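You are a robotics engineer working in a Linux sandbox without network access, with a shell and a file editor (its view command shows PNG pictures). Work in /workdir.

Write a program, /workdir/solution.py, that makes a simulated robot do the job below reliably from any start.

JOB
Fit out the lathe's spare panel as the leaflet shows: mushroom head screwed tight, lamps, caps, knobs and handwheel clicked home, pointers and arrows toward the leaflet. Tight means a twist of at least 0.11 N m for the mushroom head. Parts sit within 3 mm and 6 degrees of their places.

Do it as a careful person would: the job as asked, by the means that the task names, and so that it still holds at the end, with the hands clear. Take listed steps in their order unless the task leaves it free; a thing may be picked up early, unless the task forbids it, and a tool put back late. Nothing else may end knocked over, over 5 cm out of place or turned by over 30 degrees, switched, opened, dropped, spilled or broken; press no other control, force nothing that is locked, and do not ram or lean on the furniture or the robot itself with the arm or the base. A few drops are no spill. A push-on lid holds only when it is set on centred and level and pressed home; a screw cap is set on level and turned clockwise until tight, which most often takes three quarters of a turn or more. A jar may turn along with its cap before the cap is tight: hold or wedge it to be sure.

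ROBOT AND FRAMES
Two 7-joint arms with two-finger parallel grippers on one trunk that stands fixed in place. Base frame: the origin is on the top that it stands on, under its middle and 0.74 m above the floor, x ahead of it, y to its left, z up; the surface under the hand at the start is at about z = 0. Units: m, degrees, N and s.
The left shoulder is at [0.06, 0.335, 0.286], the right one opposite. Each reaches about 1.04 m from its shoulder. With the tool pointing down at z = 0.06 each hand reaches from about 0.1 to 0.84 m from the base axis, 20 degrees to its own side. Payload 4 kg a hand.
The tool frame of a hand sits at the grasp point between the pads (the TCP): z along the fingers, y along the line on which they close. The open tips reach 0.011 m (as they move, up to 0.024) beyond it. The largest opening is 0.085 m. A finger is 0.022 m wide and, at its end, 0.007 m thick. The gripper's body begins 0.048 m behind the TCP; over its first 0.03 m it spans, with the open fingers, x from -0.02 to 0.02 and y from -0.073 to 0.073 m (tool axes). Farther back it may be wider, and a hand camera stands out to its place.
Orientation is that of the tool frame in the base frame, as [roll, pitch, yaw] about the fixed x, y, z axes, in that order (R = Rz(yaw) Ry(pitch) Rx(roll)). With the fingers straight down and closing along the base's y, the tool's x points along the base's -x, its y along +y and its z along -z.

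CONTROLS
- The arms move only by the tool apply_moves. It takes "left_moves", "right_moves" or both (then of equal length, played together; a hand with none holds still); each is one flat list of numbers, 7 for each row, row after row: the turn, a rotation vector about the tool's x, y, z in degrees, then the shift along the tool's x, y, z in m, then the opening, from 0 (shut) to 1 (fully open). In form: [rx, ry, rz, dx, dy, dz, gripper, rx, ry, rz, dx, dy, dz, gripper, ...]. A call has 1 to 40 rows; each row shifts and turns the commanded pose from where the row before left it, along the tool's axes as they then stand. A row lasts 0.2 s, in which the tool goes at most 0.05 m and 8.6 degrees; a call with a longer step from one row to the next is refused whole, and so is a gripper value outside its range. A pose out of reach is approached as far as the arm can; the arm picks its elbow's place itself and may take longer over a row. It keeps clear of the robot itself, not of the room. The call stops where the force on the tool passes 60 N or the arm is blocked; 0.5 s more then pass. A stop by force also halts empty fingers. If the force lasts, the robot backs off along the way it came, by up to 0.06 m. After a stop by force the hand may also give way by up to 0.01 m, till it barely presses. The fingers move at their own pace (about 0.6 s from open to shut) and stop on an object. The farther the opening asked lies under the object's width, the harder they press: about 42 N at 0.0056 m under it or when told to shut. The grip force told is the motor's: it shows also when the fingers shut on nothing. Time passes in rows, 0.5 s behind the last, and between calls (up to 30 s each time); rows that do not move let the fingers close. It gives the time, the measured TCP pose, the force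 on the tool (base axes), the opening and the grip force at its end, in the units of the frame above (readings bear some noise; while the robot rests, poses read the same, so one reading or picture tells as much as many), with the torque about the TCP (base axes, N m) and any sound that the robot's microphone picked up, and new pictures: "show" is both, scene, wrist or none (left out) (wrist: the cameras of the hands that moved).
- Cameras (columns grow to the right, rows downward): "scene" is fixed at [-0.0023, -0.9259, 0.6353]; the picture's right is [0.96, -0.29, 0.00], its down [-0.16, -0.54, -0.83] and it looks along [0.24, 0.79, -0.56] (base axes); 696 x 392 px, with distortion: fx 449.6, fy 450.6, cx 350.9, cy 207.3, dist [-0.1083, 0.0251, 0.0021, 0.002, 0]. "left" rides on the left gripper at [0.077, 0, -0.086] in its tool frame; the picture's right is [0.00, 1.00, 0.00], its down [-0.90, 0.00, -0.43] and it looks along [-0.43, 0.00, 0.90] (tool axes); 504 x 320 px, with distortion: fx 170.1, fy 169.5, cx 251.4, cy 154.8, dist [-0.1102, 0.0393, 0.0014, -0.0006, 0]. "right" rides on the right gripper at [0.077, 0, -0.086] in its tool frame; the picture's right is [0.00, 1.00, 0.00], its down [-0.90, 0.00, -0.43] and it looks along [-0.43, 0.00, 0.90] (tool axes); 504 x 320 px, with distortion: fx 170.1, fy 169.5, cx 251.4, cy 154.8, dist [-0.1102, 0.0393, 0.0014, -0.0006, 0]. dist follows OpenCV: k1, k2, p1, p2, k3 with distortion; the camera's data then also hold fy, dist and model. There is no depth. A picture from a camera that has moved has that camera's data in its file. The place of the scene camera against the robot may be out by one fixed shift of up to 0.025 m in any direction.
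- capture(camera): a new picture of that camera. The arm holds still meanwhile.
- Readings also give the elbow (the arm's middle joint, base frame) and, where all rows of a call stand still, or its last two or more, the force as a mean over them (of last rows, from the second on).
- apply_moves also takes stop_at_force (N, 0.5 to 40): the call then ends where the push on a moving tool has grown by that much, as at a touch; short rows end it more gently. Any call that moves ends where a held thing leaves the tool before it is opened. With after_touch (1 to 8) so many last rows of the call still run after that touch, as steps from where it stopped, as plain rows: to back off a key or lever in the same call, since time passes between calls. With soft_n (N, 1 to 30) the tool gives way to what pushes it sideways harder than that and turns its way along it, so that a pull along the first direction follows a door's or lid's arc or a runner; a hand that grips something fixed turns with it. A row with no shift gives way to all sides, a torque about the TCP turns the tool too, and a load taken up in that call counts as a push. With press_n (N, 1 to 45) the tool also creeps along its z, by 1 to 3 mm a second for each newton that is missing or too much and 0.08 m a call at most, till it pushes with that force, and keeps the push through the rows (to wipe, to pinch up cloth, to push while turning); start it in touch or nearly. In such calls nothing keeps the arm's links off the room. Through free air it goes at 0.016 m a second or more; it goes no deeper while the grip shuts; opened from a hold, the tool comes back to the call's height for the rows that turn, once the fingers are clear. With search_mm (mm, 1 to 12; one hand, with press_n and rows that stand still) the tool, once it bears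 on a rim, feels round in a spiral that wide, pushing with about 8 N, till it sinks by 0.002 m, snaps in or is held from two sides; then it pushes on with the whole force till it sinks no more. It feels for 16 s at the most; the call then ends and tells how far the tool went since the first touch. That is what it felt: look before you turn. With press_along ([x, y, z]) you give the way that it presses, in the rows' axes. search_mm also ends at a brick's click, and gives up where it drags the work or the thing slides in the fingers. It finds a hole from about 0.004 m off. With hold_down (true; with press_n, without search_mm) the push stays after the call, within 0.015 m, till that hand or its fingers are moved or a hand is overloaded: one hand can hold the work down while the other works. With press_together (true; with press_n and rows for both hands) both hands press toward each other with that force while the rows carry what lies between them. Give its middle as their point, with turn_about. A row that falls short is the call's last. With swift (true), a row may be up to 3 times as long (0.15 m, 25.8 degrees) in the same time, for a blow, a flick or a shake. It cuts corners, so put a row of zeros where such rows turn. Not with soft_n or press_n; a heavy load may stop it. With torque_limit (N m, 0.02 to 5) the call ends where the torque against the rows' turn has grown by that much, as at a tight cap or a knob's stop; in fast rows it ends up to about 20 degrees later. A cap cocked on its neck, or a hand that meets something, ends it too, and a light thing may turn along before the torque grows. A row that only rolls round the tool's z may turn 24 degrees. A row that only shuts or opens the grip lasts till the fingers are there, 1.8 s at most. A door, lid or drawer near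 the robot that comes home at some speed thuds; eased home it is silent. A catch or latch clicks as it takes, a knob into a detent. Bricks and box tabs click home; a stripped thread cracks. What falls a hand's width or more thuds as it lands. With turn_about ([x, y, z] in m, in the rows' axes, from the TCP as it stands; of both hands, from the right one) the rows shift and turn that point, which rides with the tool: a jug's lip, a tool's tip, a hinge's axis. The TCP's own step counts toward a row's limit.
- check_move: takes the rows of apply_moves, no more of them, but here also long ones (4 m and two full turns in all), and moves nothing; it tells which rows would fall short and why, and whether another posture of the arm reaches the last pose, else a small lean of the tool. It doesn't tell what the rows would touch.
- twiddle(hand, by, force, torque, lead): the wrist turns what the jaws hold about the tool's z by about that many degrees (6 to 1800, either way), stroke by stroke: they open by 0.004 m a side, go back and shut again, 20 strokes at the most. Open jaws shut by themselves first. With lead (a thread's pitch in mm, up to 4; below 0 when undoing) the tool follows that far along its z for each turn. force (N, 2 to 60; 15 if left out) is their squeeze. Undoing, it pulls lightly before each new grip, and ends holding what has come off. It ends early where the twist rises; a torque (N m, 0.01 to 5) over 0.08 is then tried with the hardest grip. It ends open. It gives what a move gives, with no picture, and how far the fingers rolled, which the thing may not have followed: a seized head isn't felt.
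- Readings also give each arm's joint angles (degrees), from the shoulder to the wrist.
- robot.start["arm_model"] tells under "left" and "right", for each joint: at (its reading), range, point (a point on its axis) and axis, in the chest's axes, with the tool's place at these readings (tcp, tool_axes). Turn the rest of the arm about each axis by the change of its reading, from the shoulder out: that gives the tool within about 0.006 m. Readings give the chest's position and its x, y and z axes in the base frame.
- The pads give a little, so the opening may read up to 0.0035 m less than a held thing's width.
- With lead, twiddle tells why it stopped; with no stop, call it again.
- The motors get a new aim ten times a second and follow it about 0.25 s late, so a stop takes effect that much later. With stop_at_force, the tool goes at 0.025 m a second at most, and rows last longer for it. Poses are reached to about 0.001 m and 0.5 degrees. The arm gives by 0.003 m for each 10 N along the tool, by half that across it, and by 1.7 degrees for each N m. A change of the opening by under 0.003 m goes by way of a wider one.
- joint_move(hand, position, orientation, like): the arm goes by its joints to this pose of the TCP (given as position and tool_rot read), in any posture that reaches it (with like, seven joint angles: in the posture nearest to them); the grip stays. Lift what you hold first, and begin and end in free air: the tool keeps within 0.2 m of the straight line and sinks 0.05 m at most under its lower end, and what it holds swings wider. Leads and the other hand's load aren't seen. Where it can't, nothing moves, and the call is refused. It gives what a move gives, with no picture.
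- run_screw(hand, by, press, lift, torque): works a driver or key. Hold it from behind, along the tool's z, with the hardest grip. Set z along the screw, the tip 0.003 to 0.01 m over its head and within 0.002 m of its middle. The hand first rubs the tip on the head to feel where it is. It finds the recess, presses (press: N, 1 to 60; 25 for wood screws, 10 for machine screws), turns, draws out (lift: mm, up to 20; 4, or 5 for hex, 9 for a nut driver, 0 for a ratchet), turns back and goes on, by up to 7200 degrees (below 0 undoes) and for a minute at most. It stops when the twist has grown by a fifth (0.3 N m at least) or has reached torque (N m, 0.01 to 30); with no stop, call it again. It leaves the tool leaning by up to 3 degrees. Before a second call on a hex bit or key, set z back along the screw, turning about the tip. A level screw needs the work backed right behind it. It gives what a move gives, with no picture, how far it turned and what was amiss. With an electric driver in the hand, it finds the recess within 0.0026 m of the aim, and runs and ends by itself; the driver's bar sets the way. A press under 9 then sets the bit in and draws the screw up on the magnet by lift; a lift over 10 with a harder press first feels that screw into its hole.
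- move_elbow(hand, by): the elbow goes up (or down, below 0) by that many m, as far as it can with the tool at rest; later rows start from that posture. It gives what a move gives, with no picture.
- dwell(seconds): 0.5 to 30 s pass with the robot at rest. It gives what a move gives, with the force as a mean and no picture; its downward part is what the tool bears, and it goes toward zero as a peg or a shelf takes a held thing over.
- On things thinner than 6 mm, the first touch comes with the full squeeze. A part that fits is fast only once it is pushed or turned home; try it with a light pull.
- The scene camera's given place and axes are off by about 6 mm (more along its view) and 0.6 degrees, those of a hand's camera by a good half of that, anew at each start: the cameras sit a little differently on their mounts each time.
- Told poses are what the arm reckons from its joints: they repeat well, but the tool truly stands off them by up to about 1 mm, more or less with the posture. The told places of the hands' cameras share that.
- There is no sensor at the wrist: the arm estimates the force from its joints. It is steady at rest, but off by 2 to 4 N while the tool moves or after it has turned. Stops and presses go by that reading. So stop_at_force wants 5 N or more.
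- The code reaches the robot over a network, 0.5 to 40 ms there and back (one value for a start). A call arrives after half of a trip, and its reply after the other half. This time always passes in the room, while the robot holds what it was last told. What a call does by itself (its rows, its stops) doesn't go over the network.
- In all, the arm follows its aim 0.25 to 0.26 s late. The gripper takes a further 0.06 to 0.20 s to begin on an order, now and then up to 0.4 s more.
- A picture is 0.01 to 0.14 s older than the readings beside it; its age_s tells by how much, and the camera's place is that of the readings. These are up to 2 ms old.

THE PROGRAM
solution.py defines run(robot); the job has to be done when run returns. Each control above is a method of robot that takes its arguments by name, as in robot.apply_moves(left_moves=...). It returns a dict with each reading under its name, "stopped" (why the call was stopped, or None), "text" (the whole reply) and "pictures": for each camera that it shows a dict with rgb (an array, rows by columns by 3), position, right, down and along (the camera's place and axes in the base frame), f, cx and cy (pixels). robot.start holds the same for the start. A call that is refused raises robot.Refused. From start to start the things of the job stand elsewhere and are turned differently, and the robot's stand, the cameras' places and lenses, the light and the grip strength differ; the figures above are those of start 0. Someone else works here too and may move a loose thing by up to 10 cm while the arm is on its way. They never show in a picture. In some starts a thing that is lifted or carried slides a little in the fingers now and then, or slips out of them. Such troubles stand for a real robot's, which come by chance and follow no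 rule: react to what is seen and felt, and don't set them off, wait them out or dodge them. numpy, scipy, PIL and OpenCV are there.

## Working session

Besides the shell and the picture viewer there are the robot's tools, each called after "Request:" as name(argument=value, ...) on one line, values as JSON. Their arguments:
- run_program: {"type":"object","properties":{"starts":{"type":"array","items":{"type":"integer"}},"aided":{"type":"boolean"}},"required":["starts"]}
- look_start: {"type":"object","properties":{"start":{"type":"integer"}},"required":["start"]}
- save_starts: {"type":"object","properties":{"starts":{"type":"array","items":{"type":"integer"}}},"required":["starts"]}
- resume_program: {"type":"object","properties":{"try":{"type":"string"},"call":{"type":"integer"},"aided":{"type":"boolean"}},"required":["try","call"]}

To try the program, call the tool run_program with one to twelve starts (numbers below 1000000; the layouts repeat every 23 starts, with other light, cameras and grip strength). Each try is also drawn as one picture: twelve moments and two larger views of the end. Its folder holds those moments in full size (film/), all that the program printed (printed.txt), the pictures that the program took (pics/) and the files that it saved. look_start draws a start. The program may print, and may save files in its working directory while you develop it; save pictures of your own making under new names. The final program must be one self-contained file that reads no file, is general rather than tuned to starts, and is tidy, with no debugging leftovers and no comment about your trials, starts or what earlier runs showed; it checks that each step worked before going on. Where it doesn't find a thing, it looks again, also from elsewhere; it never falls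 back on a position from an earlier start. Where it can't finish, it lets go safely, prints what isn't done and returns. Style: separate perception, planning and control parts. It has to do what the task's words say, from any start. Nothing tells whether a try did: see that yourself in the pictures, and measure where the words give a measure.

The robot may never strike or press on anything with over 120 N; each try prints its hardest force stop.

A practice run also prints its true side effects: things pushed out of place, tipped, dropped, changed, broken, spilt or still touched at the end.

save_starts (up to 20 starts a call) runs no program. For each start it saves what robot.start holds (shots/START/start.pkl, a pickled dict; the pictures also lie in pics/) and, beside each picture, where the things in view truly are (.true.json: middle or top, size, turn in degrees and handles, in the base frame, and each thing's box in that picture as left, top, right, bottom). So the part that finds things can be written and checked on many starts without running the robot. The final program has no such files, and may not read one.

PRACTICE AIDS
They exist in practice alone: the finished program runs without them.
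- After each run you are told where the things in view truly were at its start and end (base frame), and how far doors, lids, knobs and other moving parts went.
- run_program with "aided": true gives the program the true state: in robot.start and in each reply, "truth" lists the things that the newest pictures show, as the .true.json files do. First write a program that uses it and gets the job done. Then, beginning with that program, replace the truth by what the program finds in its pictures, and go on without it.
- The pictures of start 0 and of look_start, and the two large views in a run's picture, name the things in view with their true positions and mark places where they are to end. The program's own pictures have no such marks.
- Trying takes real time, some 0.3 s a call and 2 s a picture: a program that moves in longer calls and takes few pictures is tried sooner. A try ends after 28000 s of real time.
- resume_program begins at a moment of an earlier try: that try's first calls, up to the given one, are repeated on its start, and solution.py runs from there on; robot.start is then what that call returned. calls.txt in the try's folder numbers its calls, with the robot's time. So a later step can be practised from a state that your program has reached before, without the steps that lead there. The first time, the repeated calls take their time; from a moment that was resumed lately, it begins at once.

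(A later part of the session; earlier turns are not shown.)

```bash
cd /workdir && cat src/p0_head.py src/p1_models.py
```

```text
"""Fits out the lathe's spare control panel in the order of the leaflet.

The file has five parts: geometry and models, perception, planning, control and the job itself.
Poses are 4 x 4 matrices in metres; the drawings of the things are given in millimetres.
"""
import copy
import itertools
from contextlib import suppress
from dataclasses import dataclass, field
from functools import cached_property, lru_cache

import cv2
import numpy as np
from scipy.ndimage import maximum_filter
from scipy.spatial import ConvexHull
from scipy.spatial.transform import Rotation

MM = 1e-3
HANDS = ("left", "right")
UP = np.array([0.0, 0.0, 1.0])
DOWN = np.diag([1.0, -1.0, -1.0, 1.0])


# ======================================================================================
# Geometry
# ======================================================================================

def frame(position=(0, 0, 0), rotation=None):
    pose = np.eye(4)
    pose[:3, 3] = position
    if rotation is not None:
        pose[:3, :3] = rotation
    return pose


def shift(x=0.0, y=0.0, z=0.0):
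    return frame((x, y, z))


def spin(vector):
    """The rotation matrix of a rotation vector in radians."""
    return cv2.Rodrigues(np.asarray(vector, float))[0]


def turn(axis, degrees):
    return frame(rotation=spin(np.eye(3)["xyz".index(axis)] * np.radians(degrees)))


def rotation_vector(rotation):
    return Rotation.from_matrix(rotation).as_rotvec()


def angle_between(a, b):
    """The angle in degrees between the orientations of two poses."""
    cosine = (np.sum(a[:3, :3] * b[:3, :3]) - 1) / 2
    return np.degrees(np.arccos(np.clip(cosine, -1, 1)))


def distance(a, b):
    return np.linalg.norm(a[:3, 3] - b[:3, 3])


def inverse(pose):
    return frame(-pose[:3, 3] @ pose[:3, :3], pose[:3, :3].T)


def carry(pose, points):
    return np.asarray(points) @ pose[:3, :3].T + pose[:3, 3]


def raised(pose, height):
    return shift(z=height) @ pose


def heading(pose):
    return np.degrees(np.arctan2(pose[1, 0], pose[0, 0]))


def lean(pose):
    """How far a pose's z axis is from straight up, in degrees."""
    return np.degrees(np.arccos(np.clip(pose[2, 2], -1, 1)))


def wrap(degrees):
    return (degrees + 180.0) % 360.0 - 180.0


def unit(vectors):
    vectors = np.asarray(vectors, float)
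    return vectors / np.maximum(np.linalg.norm(vectors, axis=-1, keepdims=True), 1e-12)


def ramp(values, zero, one):
    """Rises, or falls, from 0 at `zero` to 1 at `one`."""
    return np.clip((values - zero) / (one - zero), 0.0, 1.0)


def circle(radius, x=0.0, y=0.0, sides=32):
    angles = np.arange(sides) * 2 * np.pi / sides
    return np.c_[x + radius * np.cos(angles), y + radius * np.sin(angles)]


def rectangle(width, depth, x=0.0, y=0.0):
    return np.array([[-1, -1], [1, -1], [1, 1], [-1, 1]]) * [width / 2, depth / 2] + [x, y]


def at_height(outline, z):
    return np.c_[outline, np.full(len(outline), float(z))]


def prism(outline, bottom, top):
    return np.vstack([at_height(outline, bottom), at_height(outline, top)])


def turned(*profile, x=0.0, y=0.0):
    """The corner points of a convex turned body with a profile of (radius, height) pairs."""
    return np.vstack([at_height(circle(radius, x, y), z) for radius, z in profile])


def along(start, end, spacing):
    """Evenly spread points on a segment, and the length that each stands for."""
    length = np.linalg.norm(end - start)
    count = max(1, int(np.ceil(length / spacing)))
    return start + np.outer((np.arange(count) + 0.5) / count, end - start), length / count


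@dataclass
class Mark:
    """An anticlockwise outline on a level face; `tint` is the colour inside less that outside."""
    outline: np.ndarray
    z: float
    tint: tuple = (0, 0, 0)
    facing: int = 1
    weight: float = 1.0


class Shape:
    """Convex solids and flat marks, broken up into the edge points that a camera can find."""

    def __init__(self, solids, marks=(), tint=(0, 0, 0), spacing=2.0, outlined=None):
        self.solids = [np.asarray(solid, float) * MM for solid in solids]
        self.corners = np.vstack(self.solids)
        self.tint = unit(tint)
        hulls = [ConvexHull(solid) for solid in self.solids]
        self.planes = [np.unique(hull.equations.round(6), axis=0) for hull in hulls]
        rows = []
        for owner, hull in enumerate(hulls[:outlined]):
            for start, end, face, other in self._creases(hull):
                points, length = along(start, end, spacing * MM)
                rows += [(p, unit(end - start), face, other, length, owner, np.zeros(3)) for p in points]
        for mark in marks:
            outline = at_height(mark.outline, mark.z) * MM
            for start, end in zip(outline, np.roll(outline, -1, axis=0)):
                points, length = along(start, end, spacing * MM)
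                tangent = unit(end - start)
                rows += [(p, tangent, UP * mark.facing, np.cross(tangent, UP), length * mark.weight, -1,
                          unit(mark.tint)) for p in points]
        (self.points, self.tangents, self.face, self.other,
         self.lengths, self.owner, self.tints) = map(np.array, zip(*rows))

    @staticmethod
    def _creases(hull):
        normals = hull.equations[:, :3]
        for index, neighbours in enumerate(hull.neighbors):
            for corner, other in enumerate(neighbours):
                if other > index and normals[index] @ normals[other] < 0.99999:
                    start, end = hull.points[np.delete(hull.simplices[index], corner)]
                    yield start, end, normals[index], normals[other]

    def hides(self, points, eye, owner=None, margin=-0.1 * MM):
        """Which points the solids, grown by `margin`, hide from the eye; all in the shape's frame."""
        hidden = np.zeros(len(points), bool)
        for index, planes in enumerate(self.planes):
            blocked = ray_hits(planes, points, eye, margin)
            hidden |= blocked if owner is None else blocked & (owner != index)
        return hidden

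    def edges(self, eye):
        """The edges in sight of the eye: points, tangents, outward directions, lengths and tints."""
        sight = unit(eye - self.points)
        first, second = np.sum(self.face * sight, 1), np.sum(self.other * sight, 1)
        is_mark = self.owner < 0
        rim = ~is_mark & (first * second < 0)
        crease = ~is_mark & (np.minimum(first, second) > 0.2) & (np.sum(self.face * self.other, 1) < 0.6)
        keep = np.flatnonzero(rim | crease | (is_mark & (first > 0.25)))
        keep = keep[~self.hides(self.points[keep], eye, self.owner[keep])]
        outward = np.where(is_mark[:, None], self.other,
                           np.abs(second)[:, None] * self.face + np.abs(first)[:, None] * self.other)
        tints = np.where(rim[:, None], self.tint, self.tints)
        lengths = self.lengths * np.where(crease, 0.4, 1.0)
        return self.points[keep], self.tangents[keep], unit(outward[keep]), lengths[keep], tints[keep]


def ray_hits(planes, points, eye, margin):
    """Which of the segments from the points to the eye pass through a convex solid."""
    near = points @ planes[:, :3].T + planes[:, 3] - margin
    far = planes[:, :3] @ eye + planes[:, 3] - margin
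    with np.errstate(divide="ignore", invalid="ignore"):
        crossing = near / (near - far)
    enters = np.where(near > 0, np.where(far < 0, crossing, 2.0), 0.0).max(1)
    leaves = np.where((near <= 0) & (far > 0), crossing, 1.0).min(1)
    return enters < leaves



class Solid:
    """An obstacle: a box that is widened by `radius` about its upright and padded all round by `pad`."""

    def __init__(self, pose, half, radius=0.0, pad=0.0):
        self.back, self.half, self.radius, self.pad = inverse(pose), np.asarray(half, float), radius, pad
        extent = np.abs(pose[:3, :3]) @ (self.half + [radius, radius, 0]) + pad
        self.low, self.high = pose[:3, 3] - extent, pose[:3, 3] + extent

    def gaps(self, points):
        """The distances of points from the surface, below zero inside."""
        x, y, z = np.moveaxis(np.abs(carry(self.back, points)) - self.half, -1, 0)
        across = np.hypot(np.maximum(x, 0), np.maximum(y, 0)) + np.minimum(np.maximum(x, y), 0) - self.radius
        return np.hypot(np.maximum(across, 0), np.maximum(z, 0)) + np.minimum(np.maximum(across, z), 0) - self.pad


def block(pose, low, high, pad=0.0):
    return Solid(pose @ frame(np.add(low, high) / 2), np.subtract(high, low) / 2, pad=pad)


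def drum(pose, radius, height):
    return Solid(pose @ shift(z=height / 2), (0, 0, height / 2), radius)


def capsule(start, end, radius):
    half = np.subtract(end, start) / 2
    rotation = spin(unit(np.cross(UP, half)) * np.arccos(np.clip(unit(half)[2], -1, 1)))
    return Solid(frame(start + half, rotation), (0, 0, np.linalg.norm(half)), pad=radius)


def gaps(points, solids):
    return np.min([solid.gaps(points) for solid in solids], axis=0)


def clearance(centres, radii, solids, most=0.02):
    """The least gap between some spheres and the solids, counted up to `most`."""
    low, high = centres - (radii + most)[:, None], centres + (radii + most)[:, None]
    lowest, highest = low.min(0), high.max(0)
    for solid in solids:
        if np.all(lowest < solid.high) and np.all(highest > solid.low):
            near = np.all((low < solid.high) & (high > solid.low), axis=1)
            most = np.min(solid.gaps(centres[near]) - radii[near], initial=most)
    return most


def screened(points, eye, solids):
    """Which points the solids hide from the eye."""
    hidden = np.zeros(len(points), bool)
    shares = np.linspace(0.06, 0.97, 20)[:, None, None] ** 2
    low, high = np.minimum(points, eye), np.maximum(points, eye)
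    for solid in solids:
        near = np.flatnonzero(~hidden & np.all((low < solid.high) & (high > solid.low), axis=1))
        if len(near):
            hidden[near] = solid.gaps(points[near] + shares * (eye - points[near])).min(0) < 0
    return hidden

# ======================================================================================
# Models of the parts, the panel, the leaflet and the hand
# ======================================================================================

RED, GREEN, BLUE, YELLOW = (1, -0.5, -0.5), (-0.7, 1, -0.3), (-0.6, -0.4, 1), (0.6, 0.4, -1)
LIGHT, DARK = (1, 1, 1), (-1, -1, -1)

PANEL_SIZE = (296, 168, 45)
PANEL_TOP = PANEL_SIZE[2] * MM
STOP, MODE, FEED, WHEEL = (-108, 34), (-32, 36), (36, 36), (105, -20)
START, HOLD, JOG, RESET = (-112, -45), (-56, -45), (-4, -45), (42, -45)
BADGE = (107, 66)


def post(place, *profile):
    return turned(*profile, x=place[0], y=place[1])


def panel_shapes():
    """The prints of the bare panel, and the same with its box: origin in the middle of its top, x to the right, y toward the leaflet."""
    marks = [Mark(rectangle(69, 15, *BADGE), 0, (1, 0.9, -0.2)),
             Mark(rectangle(28.6, 28.6, *RESET), 0, (1, 0.9, -0.2)),
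             Mark(rectangle(28.6, 28.6, *JOG), 0, (-0.2, 0.1, 1)),
             Mark(circle(20.4, *START), 0, (-0.1, 1, 0)),
             Mark(circle(20.4, *HOLD), 0, (1, 0, -0.2)),
             Mark(circle(14, *MODE), 0, DARK),
             Mark(circle(14, *FEED), 0, LIGHT)]
    marks += [Mark(np.array([[0, 18], [4.5, 29], [-4.5, 29]]) + place, 0, LIGHT) for place in (MODE, FEED)]
    posts = [post(STOP, (10, 0), (10, 12)), post(STOP, (5, 0), (5, 24)),
             post(WHEEL, (8, 0), (8, 12)), post(WHEEL, (4, 0), (4, 22))]
    posts += [post(place, (10, 0), (10, 11)) for place in (START, HOLD)]
    posts += [post(place, (9, 0), (9, 4), (4, 18)) for place in (MODE, FEED)]
    posts += [prism(rectangle(8, 8, *place), 0, 11) for place in (JOG, RESET)]
    box = prism(rectangle(*PANEL_SIZE[:2]), -PANEL_SIZE[2], -0.2)
    return Shape(posts, marks, outlined=0), Shape([box], marks, DARK, spacing=4.0)


PANEL, PANEL_FROM_AFAR = panel_shapes()


@dataclass(frozen=True)
class Hold:
    """A place where the fingers can take a part, in the part's frame and in millimetres."""
    width: float
    bottom: float            # the lowest that the finger tips may come
    top: float               # the top of the band that the pads bear on
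    headings: tuple = tuple(range(0, 360, 10))
    squares: bool = False    # whether the pads turn the part square to them
    cost: float = 0.0


@dataclass(frozen=True, eq=False)
class Kind:
    """A sort of part: origin in the middle of its underside, pointer or arrow along y."""
    name: str
    colour: str
    shape: Shape
    holds: tuple
    directed: bool = False
    square: bool = False

    @cached_property
    def radius(self):
        return self.shape.corners[:, 0].max()

    @cached_property
    def height(self):
        return self.shape.corners[:, 2].max()


def button_cap(colour, tint):
    shape = Shape([turned((15, 0), (15, 28), (14, 29.3))], tint=tint)
    return Kind(f"{colour} button cap", colour, shape, (Hold(30, 10, 28),))


def key_cap(name, colour, tint, marks):
    body = np.vstack([at_height(rectangle(22, 22), 0), at_height(rectangle(21.4, 21.4), 15)])
    hold = Hold(22, 3, 14, (0, 90, 180, 270), squares=True)
    return Kind(name, colour, Shape([body], marks, tint, spacing=1.5), (hold,), directed=True, square=True)


def knob(name, colour, tint, line_tint):
    ridge = np.array([[-6, -15], [6, -15], [6, 8], [1.5, 17], [-1.5, 17], [-6, 8]])
    line = Mark(rectangle(2.8, 17, 0, 6.5), 26, line_tint, weight=2.0)
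    shape = Shape([turned((17, 0), (17, 12)), prism(ridge, 5, 26)], [line], tint)
    holds = (Hold(12, 14, 26, (90, 270), squares=True), Hold(34, 2.5, 12, cost=3.0))
    return Kind(name, colour, shape, holds, directed=True)


STOP_COLLAR = Kind("stop collar", "yellow",
                   Shape([turned((28, 0), (28, 9), (27, 10))], [Mark(circle(11.5), 10, BLUE)], YELLOW),
                   (Hold(56, 2, 9),))
SCALE_RING = Kind("scale ring", "grey",
                  Shape([turned((28.8, 0), (28.8, 7.5), (9, 10))], [Mark(circle(9), 10, weight=2.0)]),
                  (Hold(58, 2, 7.5),))
MUSHROOM = Kind("mushroom head", "red",
                Shape([turned((9, 9), (20, 12), (20, 21), (13, 26), (5, 27.8)), turned((9, 0), (9, 15))], tint=RED),
                (Hold(40, 9, 21),))
LAMP = Kind("pilot lamp", "white",
            Shape([turned((6, 8), (6, 19), (4, 22)), turned((2.8, 0), (2.8, 12))], [Mark(circle(4), 22, LIGHT)]),
            (Hold(12, 10.5, 19),))
GREEN_CAP, RED_CAP = button_cap("green", GREEN), button_cap("red", RED)
JOG_CAP = key_cap("jog key cap", "blue", BLUE, [Mark(
    np.array([[-2.4, -7.5], [2.4, -7.5], [2.4, -0.5], [6.8, -0.5], [0, 8.5], [-6.8, -0.5], [-2.4, -0.5]]),
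    15, (1, 0.8, 0.3), weight=2.0)])
RESET_CAP = key_cap("reset key cap", "yellow", YELLOW, [
    Mark(np.array([[-6.5, -7], [6.5, -7], [0, 2.5]]), 15, (-1, -1, 0), weight=2.0),
    Mark(rectangle(15, 3, 0, 5.4), 15, (-1, -1, 0), weight=2.0)])
MODE_KNOB, FEED_KNOB = knob("mode knob", "black", DARK, LIGHT), knob("feed knob", "grey", (0, 0, 0), DARK)
HANDWHEEL = Kind("handwheel", "black",
                 Shape([turned((23.4, 0), (23.4, 16.3)), turned((4, 5), (4, 30), x=16)],
                       [Mark(circle(3.6, 16), 30, LIGHT, weight=2.0)], DARK),
                 (Hold(48, 4, 16),), directed=True)


@dataclass(frozen=True, eq=False)
class Seat:
    """Where a part goes on the panel; heights are those of its underside, in millimetres."""
    label: str
    kind: Kind
    place: tuple
    entry: float             # where it first meets its post or socket
    home: float
    fixing: str
    covers: "Seat" = None    # the seat that must be filled first, since this part closes it off

    def pose(self, panel, height=None):
        return panel @ frame(np.r_[self.place, self.home if height is None else height] * MM)


def leaflet_steps():
    collar = Seat("stop collar", STOP_COLLAR, STOP, 25, 0, "lay")
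    ring = Seat("scale ring", SCALE_RING, WHEEL, 23, 0, "lay")
    start_lamp = Seat("START lamp", LAMP, START, 11, 3, "click")
    hold_lamp = Seat("HOLD lamp", LAMP, HOLD, 11, 3, "click")
    return [collar, ring,
            Seat("mushroom head", MUSHROOM, STOP, 25, 14.2, "screw", collar),
            start_lamp, hold_lamp,
            Seat("START cap", GREEN_CAP, START, 25, 2, "click", start_lamp),
            Seat("HOLD cap", RED_CAP, HOLD, 25, 2, "click", hold_lamp),
            Seat("JOG key cap", JOG_CAP, JOG, 11, 3, "click"),
            Seat("RESET key cap", RESET_CAP, RESET, 11, 3, "click"),
            Seat("MODE knob", MODE_KNOB, MODE, 18, 4, "click"),
            Seat("FEED knob", FEED_KNOB, FEED, 18, 4, "click"),
            Seat("handwheel", HANDWHEEL, WHEEL, 23, 12, "click", ring)]


SEATS = leaflet_steps()
THREAD_PITCH, THREAD_LENGTH = 1.5, 4.6

LEAFLET_FACE = shift(y=-0.099) @ turn("x", 60)
LEAFLET_SHEET = (420, 306)
LEAFLET_PICTURES = [rectangle(123, 67, 100, 50), np.array([[-159, 50], [-60, 16], [-46, 66], [-142, 92]]),
                    np.array([[-195, 228], [-118, 203], [-106, 238], [-180, 258]])]
LEAFLET = Shape([prism(rectangle(420, 300, 0, 156), -3, -0.5)], [Mark(p, 0, DARK) for p in LEAFLET_PICTURES],
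                spacing=4.0, outlined=0)

MAX_OPENING = 0.085
CAMERA_IN_TOOL = frame((0.0768, 0.0, -0.086)) @ turn("z", 90) @ turn("x", -25.47)


def tip_reach(opening):
    """How far the finger tips reach beyond the grasp point; they swing forward as they close."""
    return np.sqrt(0.0572 ** 2 - (0.0372 - (MAX_OPENING - opening) / 2) ** 2) - 0.0327


@lru_cache(maxsize=None)
def hand_solids(opening_mm):
    """The hand in its tool frame: both fingers with their links, the palm, then what lies behind."""
    gap, tip = opening_mm / 2, tip_reach(opening_mm * MM) / MM
    swing = np.radians((85 - opening_mm) * 0.54 - 6)
    knuckle = (31 + 34 * np.cos(swing), -86 + 32 * np.sin(swing))
    sections = [(11, [(gap, tip), (gap + 7, tip), (gap + 9, tip - 38), (gap, tip - 38)]),
                (14, [(gap, tip - 38), (gap + 10, tip - 37), (gap + 31, tip - 46), (gap + 31, tip - 54), (gap, tip - 54)]),
                (20, [(gap + 1, tip - 48), (gap + 31, tip - 50), (knuckle[0] + 9, knuckle[1] - 3), (36, -96), (7, -82)])]
    fingers = [np.array([(x, side * y, z) for x in (-half, half) for y, z in outline])
               for half, outline in sections for side in (-1, 1)]
    palm = np.vstack([at_height(rectangle(42, 40), -48), turned((38, -80), (43, -105), (39, -140))])
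    camera = np.array([(x, y, z) for x, z in ((58, -92), (80, -80), (96, -110), (72, -122)) for y in (-23, 23)])
    return fingers + [palm, camera, prism(rectangle(28, 50, -45), -130, -78),
                      prism(rectangle(50, 96, 60), -198, -124), turned((44, -140), (46, -330))]


@lru_cache(maxsize=None)
def hand_planes(opening_mm):
    """The faces of those solids of the hand that its own camera has in sight."""
    return [np.unique(ConvexHull(solid * MM).equations.round(6), axis=0) for solid in hand_solids(opening_mm)[:7]]
```

```bash
cd /workdir && cat src/p2_view.py src/p3_find.py src/p3y_parts.py src/p3z_bench.py
```

```text
# ======================================================================================
# Perception
# ======================================================================================

@dataclass
class Mount:
    """Where a hand's camera sits in its tool frame."""
    pose: np.ndarray = field(default_factory=CAMERA_IN_TOOL.copy)
    panel: np.ndarray = None    # the panel's pose as this hand reckons it, once the mount is measured


class View:
    """A picture of a hand's camera, with the pose and opening of the hand that took it."""

    def __init__(self, picture, tool, opening, mount):
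        self.rgb = np.asarray(picture["rgb"], np.float32)
        self.focal = np.array([picture["f"], picture.get("fy", picture["f"])], float)
        self.centre = np.array([picture["cx"], picture["cy"]]) - 0.5
        self.distortion = np.asarray(picture.get("dist", np.zeros(5)), float)
        self.tool, self.opening, self.mount = tool, opening, mount

    @property
    def pose(self):
        return self.tool @ self.mount.pose

    @property
    def eye(self):
        return self.pose[:3, 3]

    def moved(self, tool):
        """The same field of view from another pose of the hand."""
        other = copy.copy(self)
        other.tool = tool
        return other

    def pixels(self, points):
        """The pixels of points given in the camera's frame."""
        flat = points[..., :2] / np.maximum(points[..., 2:], 1e-3)
        x, y = flat[..., 0], flat[..., 1]
        k1, k2, p1, p2, k3 = self.distortion
        r2 = np.minimum(x * x + y * y, 4.5)
        scale = 1 + r2 * (k1 + r2 * (k2 + r2 * k3))
        bent = np.stack([x * scale + 2 * p1 * x * y + p2 * (r2 + 2 * x * x),
                         y * scale + 2 * p2 * x * y + p1 * (r2 + 2 * y * y)], -1)
        return np.clip(bent * self.focal + self.centre, -3000, 3000)

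    def project(self, points):
        return self.pixels(carry(inverse(self.pose), points))

    def depth(self, points):
        return (np.asarray(points) - self.eye) @ self.pose[:3, 2]

    @cached_property
    def open_sky(self):
        """1 where the picture is clear of its border and of the hand."""
        mask = np.zeros(self.rgb.shape[:2], np.uint8)
        mask[2:-2, 2:-2] = 1
        for solid in hand_solids(round(self.opening / MM))[:7]:
            points = carry(inverse(CAMERA_IN_TOOL), solid * MM)
            rays = points / np.maximum(points[:, 2:], 0.01)
            hull = rays[ConvexHull(rays[:, :2]).vertices]
            border = np.vstack([np.linspace(a, b, 12) for a, b in zip(hull, np.roll(hull, -1, axis=0))])
            cv2.fillPoly(mask, [self.pixels(border).round().astype(np.int32)], 0)
        return cv2.erode(mask, np.ones((7, 7), np.uint8))

    @cached_property
    def well_inside(self):
        return cv2.erode(self.open_sky, np.ones((31, 31), np.uint8))

    @cached_property
    def slopes(self):
        smooth = cv2.GaussianBlur(self.rgb, (0, 0), 0.7)
        return [cv2.Sobel(smooth, cv2.CV_32F, dx, 1 - dx, ksize=3, scale=1 / 8) for dx in (1, 0)]

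    def sees(self, points):
        """Which points are inside the picture and not behind the hand."""
        pixels = self.project(points)
        seen = np.all((pixels > 3) & (pixels < np.array(self.rgb.shape[1::-1]) - 4), axis=1) & (self.depth(points) > 0.02)
        doubtful = np.flatnonzero(seen & (sample(self.open_sky, pixels) == 0))
        if len(doubtful):
            local = carry(inverse(self.tool), points[doubtful])
            for planes in hand_planes(round(self.opening / MM)):
                seen[doubtful] &= ~ray_hits(planes, local, self.mount.pose[:3, 3], 1.2 * MM)
        return seen

    def covers(self, points, screens, within):
        """Which points lie well inside the picture, near enough and not behind a screen."""
        covered = ((sample(self.well_inside, self.project(points)) > 0) & (self.depth(points) > 0.03)
                   & (np.linalg.norm(points - self.eye, axis=1) < within) & (unit(self.eye - points)[:, 2] > 0.6))
        covered[covered] = ~screened(points[covered], self.eye, screens)
        return covered


def sample(image, pixels, method=cv2.INTER_LINEAR):
    flat = np.asarray(pixels, np.float32).reshape(-1, 2)
    width = min(max(len(flat), 1), 1024)
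    padded = np.vstack([flat, np.zeros((-len(flat) % width if len(flat) else 1, 2), np.float32)])
    values = cv2.remap(image, padded.reshape(-1, width, 2), None, method)
    return values.reshape(len(padded), -1)[:len(flat)].reshape(np.shape(pixels)[:-1] + image.shape[2:])


def edge_strength(slopes, tints):
    """How strongly colour slopes speak for edges: along the tint where one is known, else in any way."""
    along_tint = np.maximum(np.sum(slopes * tints, -1), 0.0)
    return np.where(np.any(tints != 0, -1), along_tint, np.linalg.norm(slopes, axis=-1))


class Edges:
    """The edges of a shape that one view should show, and where it does show them."""

    def __init__(self, view, shape, pose, hidden=None):
        self.view = view
        points, tangents, outward, lengths, tints = shape.edges(carry(inverse(pose), view.eye))
        world = carry(pose, points)
        keep = view.sees(world)
        if hidden is not None:
            keep &= ~hidden(world, view.eye)
        self.points, self.tints = points[keep], tints[keep]
        self.pixels = view.project(world[keep])
        step = 0.1 * MM
        run = view.project(carry(pose, self.points + step * tangents[keep])) - self.pixels
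        out = view.project(carry(pose, self.points + step * outward[keep])) - self.pixels
        normals = unit(run[:, ::-1] * [1, -1])
        self.normals = normals * np.sign(np.sum(normals * out, 1))[:, None]
        self.lengths = np.linalg.norm(run, axis=1) / step * lengths[keep]
        self.found, self.weights = self.pixels, np.zeros(len(self.points))

    def search(self, reach):
        """Looks for the edges up to `reach` pixels to either side."""
        step = 0.25
        offsets = np.arange(-reach - 0.75, reach + 0.76, step)
        spots = self.pixels[:, None] + offsets[None, :, None] * self.normals[:, None]
        aside = 0.6 * self.normals[:, None, ::-1] * [1, -1]
        profile = sum(sample(self.view.rgb, spots + side * aside, cv2.INTER_CUBIC) for side in (-1, 1)) / 2
        strength = edge_strength((profile[:, :-6] - profile[:, 6:]) / (6 * step), self.tints[:, None])
        offsets = offsets[3:-3]
        rows = np.arange(len(strength))
        middle = strength[:, 1:-1]
        peaks = middle * (middle >= strength[:, :-2]) * (middle > strength[:, 2:])
        best = np.argmax(np.sqrt(peaks) * np.exp(-0.5 * (offsets[1:-1] / reach) ** 2), axis=1)
        before, peak, after = (strength[rows, best + k] for k in range(3))
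        fine = (after - before) / (2 * np.maximum(2 * peak - before - after, 1e-6))
        self.found = self.pixels + (offsets[best + 1] + step * np.clip(fine, -0.5, 0.5))[:, None] * self.normals
        self.weights = self.lengths * credit(peaks[rows, best])
        return self

    def misses(self, in_camera):
        """The distances in pixels from the edges found, for a pose of the shape in the camera's frame."""
        return np.sum((self.view.pixels(carry(in_camera, self.points)) - self.found) * self.normals, 1)


def credit(strength):
    """0 for a slope within the picture's grain, toward 1 for a plain edge."""
    return strength ** 2 / (strength ** 2 + 7.0 ** 2)


def robust_fit(misses, weights, spreads, start, tolerance):
    """The parameters, expected within `spreads` of zero, that bring most `misses` to zero."""
    values = np.array(start, float)
    for _ in range(4):
        base = misses(values)
        slopes = np.stack([(misses(values + step) - base) / 0.01 for step in 0.01 * np.diag(spreads)], 1)
        scaled = np.zeros(len(values))
        for _ in range(4):
            trust = weights / (1 + ((base + slopes @ scaled) / tolerance) ** 2) ** 2 / 0.5 ** 2
            normal = slopes.T @ (trust[:, None] * slopes) + np.eye(len(values))
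            scaled = -np.linalg.solve(normal, slopes.T @ (trust * base) + values / spreads)
        values = values + scaled * spreads
        if np.abs(slopes @ scaled).max(initial=0) < 0.1:
            break
    return values


def nudge(values):
    """A small pose change: three shifts, then a rotation vector."""
    return frame(values[:3], spin(values[3:6]))


def slide(pose, values):
    """A pose shifted along the base axes and turned about its own upright."""
    return frame(pose[:3, 3] + values[:3], spin(UP * values[3]) @ pose[:3, :3])


def fit_pose(views, shape, place, spreads, reaches, hidden=None):
    """Fits `place(parameters)` to the edges; gives the pose, the share of edges met and their length."""
    values = np.zeros(len(spreads))
    for reach in reaches:
        edges = [Edges(view, shape, place(values), hidden).search(reach) for view in views]
        cameras = [inverse(view.pose) for view in views]

        def misses(trial):
            pose = place(trial)
            return np.concatenate([e.misses(camera @ pose) for e, camera in zip(edges, cameras)])

        weights = np.concatenate([e.weights for e in edges])
        values = robust_fit(misses, weights, np.asarray(spreads), values, 0.6 * reach)
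    length = sum(e.lengths.sum() for e in edges)
    return place(values), np.sum(weights * np.exp(-0.5 * (misses(values) / 0.7) ** 2)) / max(length, 1.0), length


def calibrate(views, panel, hidden=None):
    """Finds the panel's pose together with the mount of the camera that took all the views."""
    spreads = np.r_[[10 * MM] * 2, 0.7 * MM, 0.05, [4 * MM] * 2, 7 * MM, [np.radians(0.4)] * 3,
                    [0.3 * MM] * 3 * len(views)]
    values = np.zeros(len(spreads))
    mount = views[0].mount
    tools = [inverse(view.tool) for view in views]

    def panel_in(trial, index):
        return shift(*trial[10 + 3 * index:13 + 3 * index]) @ slide(panel, trial)

    def misses(trial):
        camera = inverse(CAMERA_IN_TOOL @ nudge(trial[4:10]))
        return np.concatenate([e.misses(camera @ tools[i] @ panel_in(trial, i)) for i, e in enumerate(edges)])

    for reach in (7, 4, 2.5, 1.5):
        mount.pose = CAMERA_IN_TOOL @ nudge(values[4:10])
        edges = [Edges(view, PANEL, panel_in(values, i), hidden).search(reach) for i, view in enumerate(views)]
        weights = np.concatenate([e.weights for e in edges])
        values = robust_fit(misses, weights, spreads, values, 0.6 * reach)
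    mount.pose = CAMERA_IN_TOOL @ nudge(values[4:10])
    share = np.sum(weights * np.exp(-0.5 * (misses(values) / 0.7) ** 2)) / max(sum(e.lengths.sum() for e in edges), 1.0)
    return slide(panel, values), share


def grid(xs, ys, z=0.0):
    return np.stack(np.broadcast_arrays(xs[:, None], ys[None, :], z), -1)


def hues(rgb):
    """How far red, green, blue and yellow stand out in each pixel, whatever the brightness."""
    red, green, blue = np.moveaxis(np.log(rgb + 0.08), -1, 0)
    return {"red": red - np.maximum(green, blue), "green": green - np.maximum(red, blue),
            "blue": blue - np.maximum(red, green), "yellow": np.minimum(red, green) - blue}


def panel_guesses(view):
    """Poses at which the panel's outline has dark inside it and its prints lie on spots of matching colour."""
    step = 3 * MM
    points = grid(np.arange(-0.2, 1.1, step), np.arange(-0.9, 0.9, step), PANEL_TOP)
    pixels = view.project(points)
    clear = (sample(view.open_sky, pixels) > 0) & (view.depth(points) > 0.05)
    white = np.percentile(view.rgb[view.open_sky > 0], 80, axis=0)
    spots = {}
    for name, hue in hues(cv2.blur(sample(view.rgb, pixels), (2, 2)) / white).items():
        small = cv2.morphologyEx(np.float32(np.maximum(hue, 0)), cv2.MORPH_TOPHAT, np.ones((17, 17), np.uint8))
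        spots[name] = cv2.GaussianBlur(ramp(small, 0.05, 0.3) * clear, (0, 0), 4)
    prints = [("green", START), ("red", HOLD), ("blue", JOG), ("yellow", RESET), ("yellow", BADGE)]
    turns = np.array([turn("z", angle) @ shift(-HOLD[0] * MM, -HOLD[1] * MM) for angle in range(0, 360, 2)])
    brightness = np.log(sample(view.rgb, pixels).mean(2) + 10)
    corners = rectangle(*PANEL_SIZE[:2])
    border = np.vstack([along(a, b, 40)[0] for a, b in zip(corners, np.roll(corners, 1, axis=0))])

    def read(chart, poses, places):
        local = np.c_[at_height(np.multiply(places, MM), 0), np.ones(len(places))]
        return sample(chart, (np.einsum("aij,pj->api", poses, local)[..., 1::-1] - points[0, 0, 1::-1]) / step)

    guesses = []
    for row, column in peaks_of(spots["red"], 9, 0.02)[:300]:
        poses = frame(points[row, column]) @ turns
        darker = np.clip(read(brightness, poses, 1.15 * border) - read(brightness, poses, 0.9 * border), -0.3, 0.3)
        score = 20 * darker.mean(1) + sum(np.log(np.minimum(read(spots[name], poses, [place])[:, 0], 0.5) + 0.02)
                                          for name, place in prints)
        guesses.append((score.max(), poses[np.argmax(score)]))
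    return [pose for _, pose in sorted(guesses, key=lambda guess: -guess[0])[:6]]


def peaks_of(scores, size, floor):
    """The cells of the local maxima above `floor`, the highest first."""
    cells = np.argwhere((scores == maximum_filter(scores, size)) & (scores > floor))
    return cells[np.argsort(-scores[tuple(cells.T)])]


def find_panel(views):
    best, most = None, 180.0
    for view in views:
        for guess in panel_guesses(view):
            pose, share, length = fit_pose([view], PANEL_FROM_AFAR, lambda values: slide(guess, values),
                                           [0.01, 0.01, 0.004, 0.1], (7, 5, 3, 2, 1.5))
            if share > 0.45 and share * length > most:
                best, most = raised(pose, PANEL_TOP - pose[2, 3]), share * length
    return best


def find_leaflet(views, panel):
    """The leaflet's pose, from its dark pictures on the white sheet somewhere behind the panel."""
    def ring_of(outline, scale):
        corners = outline.mean(0) + scale * (outline - outline.mean(0))
        return np.vstack([corners, (corners + np.roll(corners, 1, axis=0)) / 2])

    dark, light = (carry(LEAFLET_FACE, at_height(np.vstack([ring_of(p, scale) for p in LEAFLET_PICTURES]), 0) * MM)
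                   for scale in (0.8, 1.25))
    places = carry(panel, grid(np.arange(-0.25, 0.25, 0.008), np.arange(0.14, 0.45, 0.008), -PANEL_TOP)).reshape(-1, 3)
    guesses = []
    for angle in range(-40, 41, 4):
        rotation = turn("z", heading(panel) + angle)[:3, :3]
        total, count = 0.0, 12.0
        for view in views:
            brightness = np.log(view.rgb.mean(2) + 10)
            inner, outer = (view.project(places[:, None] + points @ rotation.T) for points in (dark, light))
            seen = sample(view.open_sky, inner) * sample(view.open_sky, outer)
            contrast = np.clip(sample(brightness, outer) - sample(brightness, inner), -0.5, 0.5)
            total, count = total + (seen * contrast).sum(1), count + seen.sum(1)
        guesses.append(((total / count).max(), frame(places[np.argmax(total / count)], rotation)))
    best, most = None, 80.0
    for _, guess in sorted(guesses, key=lambda guess: -guess[0])[:4]:
        face, share, length = fit_pose(views, LEAFLET, lambda values: slide(guess, values) @ LEAFLET_FACE,
                                       [0.02, 0.02, 1e-6, 0.1], (5, 4, 3, 2))
        if share > 0.3 and share * length > most:
            best, most = face @ inverse(LEAFLET_FACE), share * length
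    return best



def fit_held(view, kind, held):
    """A part's pose in the tool frame, starting from `held`, and the share of its edges that were met."""
    pivot = shift(z=carry(held, UP * kind.height / 2)[2])

    def place(values):
        swung = pivot @ frame(rotation=spin([0, values[3], 0])) @ inverse(pivot)
        return view.tool @ shift(*values[:3]) @ swung @ held @ frame(rotation=spin(UP * values[4]))

    pose, share, _ = fit_pose([view], kind.shape, place, [1.5 * MM, 0.5 * MM, 0.1 * MM, 0.005, 0.05 if kind.directed else 1e-4],
                              (5, 3, 2, 1.5))
    return inverse(view.tool) @ pose, share


def fit_panel(view, panel, hidden):
    """The panel's pose in a view, starting from a pose that is nearly right."""
    pose, share, length = fit_pose([view], PANEL, lambda values: slide(panel, values), [MM, MM, 0.05 * MM, 0.0005],
                                   (3, 2, 1.5), hidden)
    return pose if share > 0.45 and share * length > 60 else panel


@dataclass(eq=False)
class Part:
    kind: Kind
    pose: np.ndarray
    certainty: float = 1.0
    seen_from: float = 1.0   # the distance of the camera that gave the pose

    @property
    def centre(self):
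        return carry(self.pose, UP * self.kind.height / 2)

    @property
    def solid(self):
        radius, height = self.kind.radius, self.kind.height
        if self.kind.square:
            return block(self.pose, (-radius, -radius, 0), (radius, radius, height))
        return drum(self.pose, radius, height)


class Bench:
    """What is known of the things on the bench."""

    TOP = block(np.eye(4), (-2, -2, -1), (2, 2, 0))
    TRUNK = [drum(np.eye(4), 0.05, 0.085), block(np.eye(4), (-0.1, -0.03, 0.08), (0.068, 0.03, 0.108)),
             capsule((-0.01, 0, 0.1), (-0.21, 0, 0.9), 0.03)]

    def __init__(self):
        self.panel = self.leaflet = None
        self.loose, self.fitted, self.clutter = [], {}, []

    @property
    def panel_box(self):
        return block(self.panel, np.multiply(PANEL_SIZE, (-0.5, -0.5, -1)) * MM, np.multiply(PANEL_SIZE, (0.5, 0.5, 0)) * MM)

    def furniture(self):
        """The large things: the robot's trunk, the panel, the wall behind it and the leaflet."""
        solids = list(self.TRUNK)
        if self.panel is not None:
            solids += [self.panel_box, block(self.panel, (-2, 0.445, -1), (2, 1, 2))]
        if self.leaflet is not None:
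            width, height = np.multiply(LEAFLET_SHEET, MM)
            solids += [block(self.leaflet @ LEAFLET_FACE, (-width / 2, 0, -0.004), (width / 2, height, 0), pad=0.006),
                       block(self.leaflet, (-width / 2, -0.02, 0), (width / 2, 0.1, 0.12), pad=0.006)]
        elif self.panel is not None:
            solids += [block(self.panel @ shift(y=0.11, z=-PANEL_TOP) @ turn("x", 60), (-0.3, 0, -0.2), (0.3, 0.31, 0))]
        return solids

    def posts(self, apart_from=None):
        places = {seat.place: seat for seat in reversed(SEATS) if seat.place != apart_from}
        return [drum(seat.pose(self.panel, 0), 0.006 if seat.kind.square else 0.01, seat.entry * MM)
                for seat in places.values()] if self.panel is not None else []

    def things(self, part=None, seat=None):
        """The small things, less the given part and less the post of the given seat."""
        parts = [other for other in self.loose + list(self.fitted.values()) if other is not part]
        return [other.solid for other in parts] + self.clutter + self.posts(seat and seat.place)

    def floor(self):
        """Points all over the stretch of bench where parts may lie."""
        points = carry(self.panel, grid(np.arange(-0.56, 0.57, 0.02), np.arange(-0.32, 0.33, 0.02), 0.008 - PANEL_TOP))
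        return points[gaps(points, self.furniture()) > 0.005]

    def hides_panel(self, points, eye):
        return screened(points, eye, [part.solid for part in self.fitted.values()])

    def lying_about(self, kind):
        """The loose parts of a kind, the surest first."""
        return sorted((part for part in self.loose if part.kind is kind), key=lambda part: -part.certainty)

    def update(self, view, found, screens):
        """Takes in the parts that a view shows, and forgets those that it shows to be gone."""
        unseen = list(self.loose)
        for new in found:
            old = next((part for part in unseen if part.kind is new.kind and distance(part.pose, new.pose) < 0.014), None)
            if old is None:
                self.loose.append(new)
                continue
            unseen.remove(old)
            old.certainty = max(old.certainty, new.certainty)
            if new.seen_from < max(old.seen_from, 0.19):
                old.pose, old.seen_from = new.pose, new.seen_from
        for part in unseen:
            if view.covers(part.centre[None], screens + self.things(part), part.seen_from)[0]:
                self.loose.remove(part)
```

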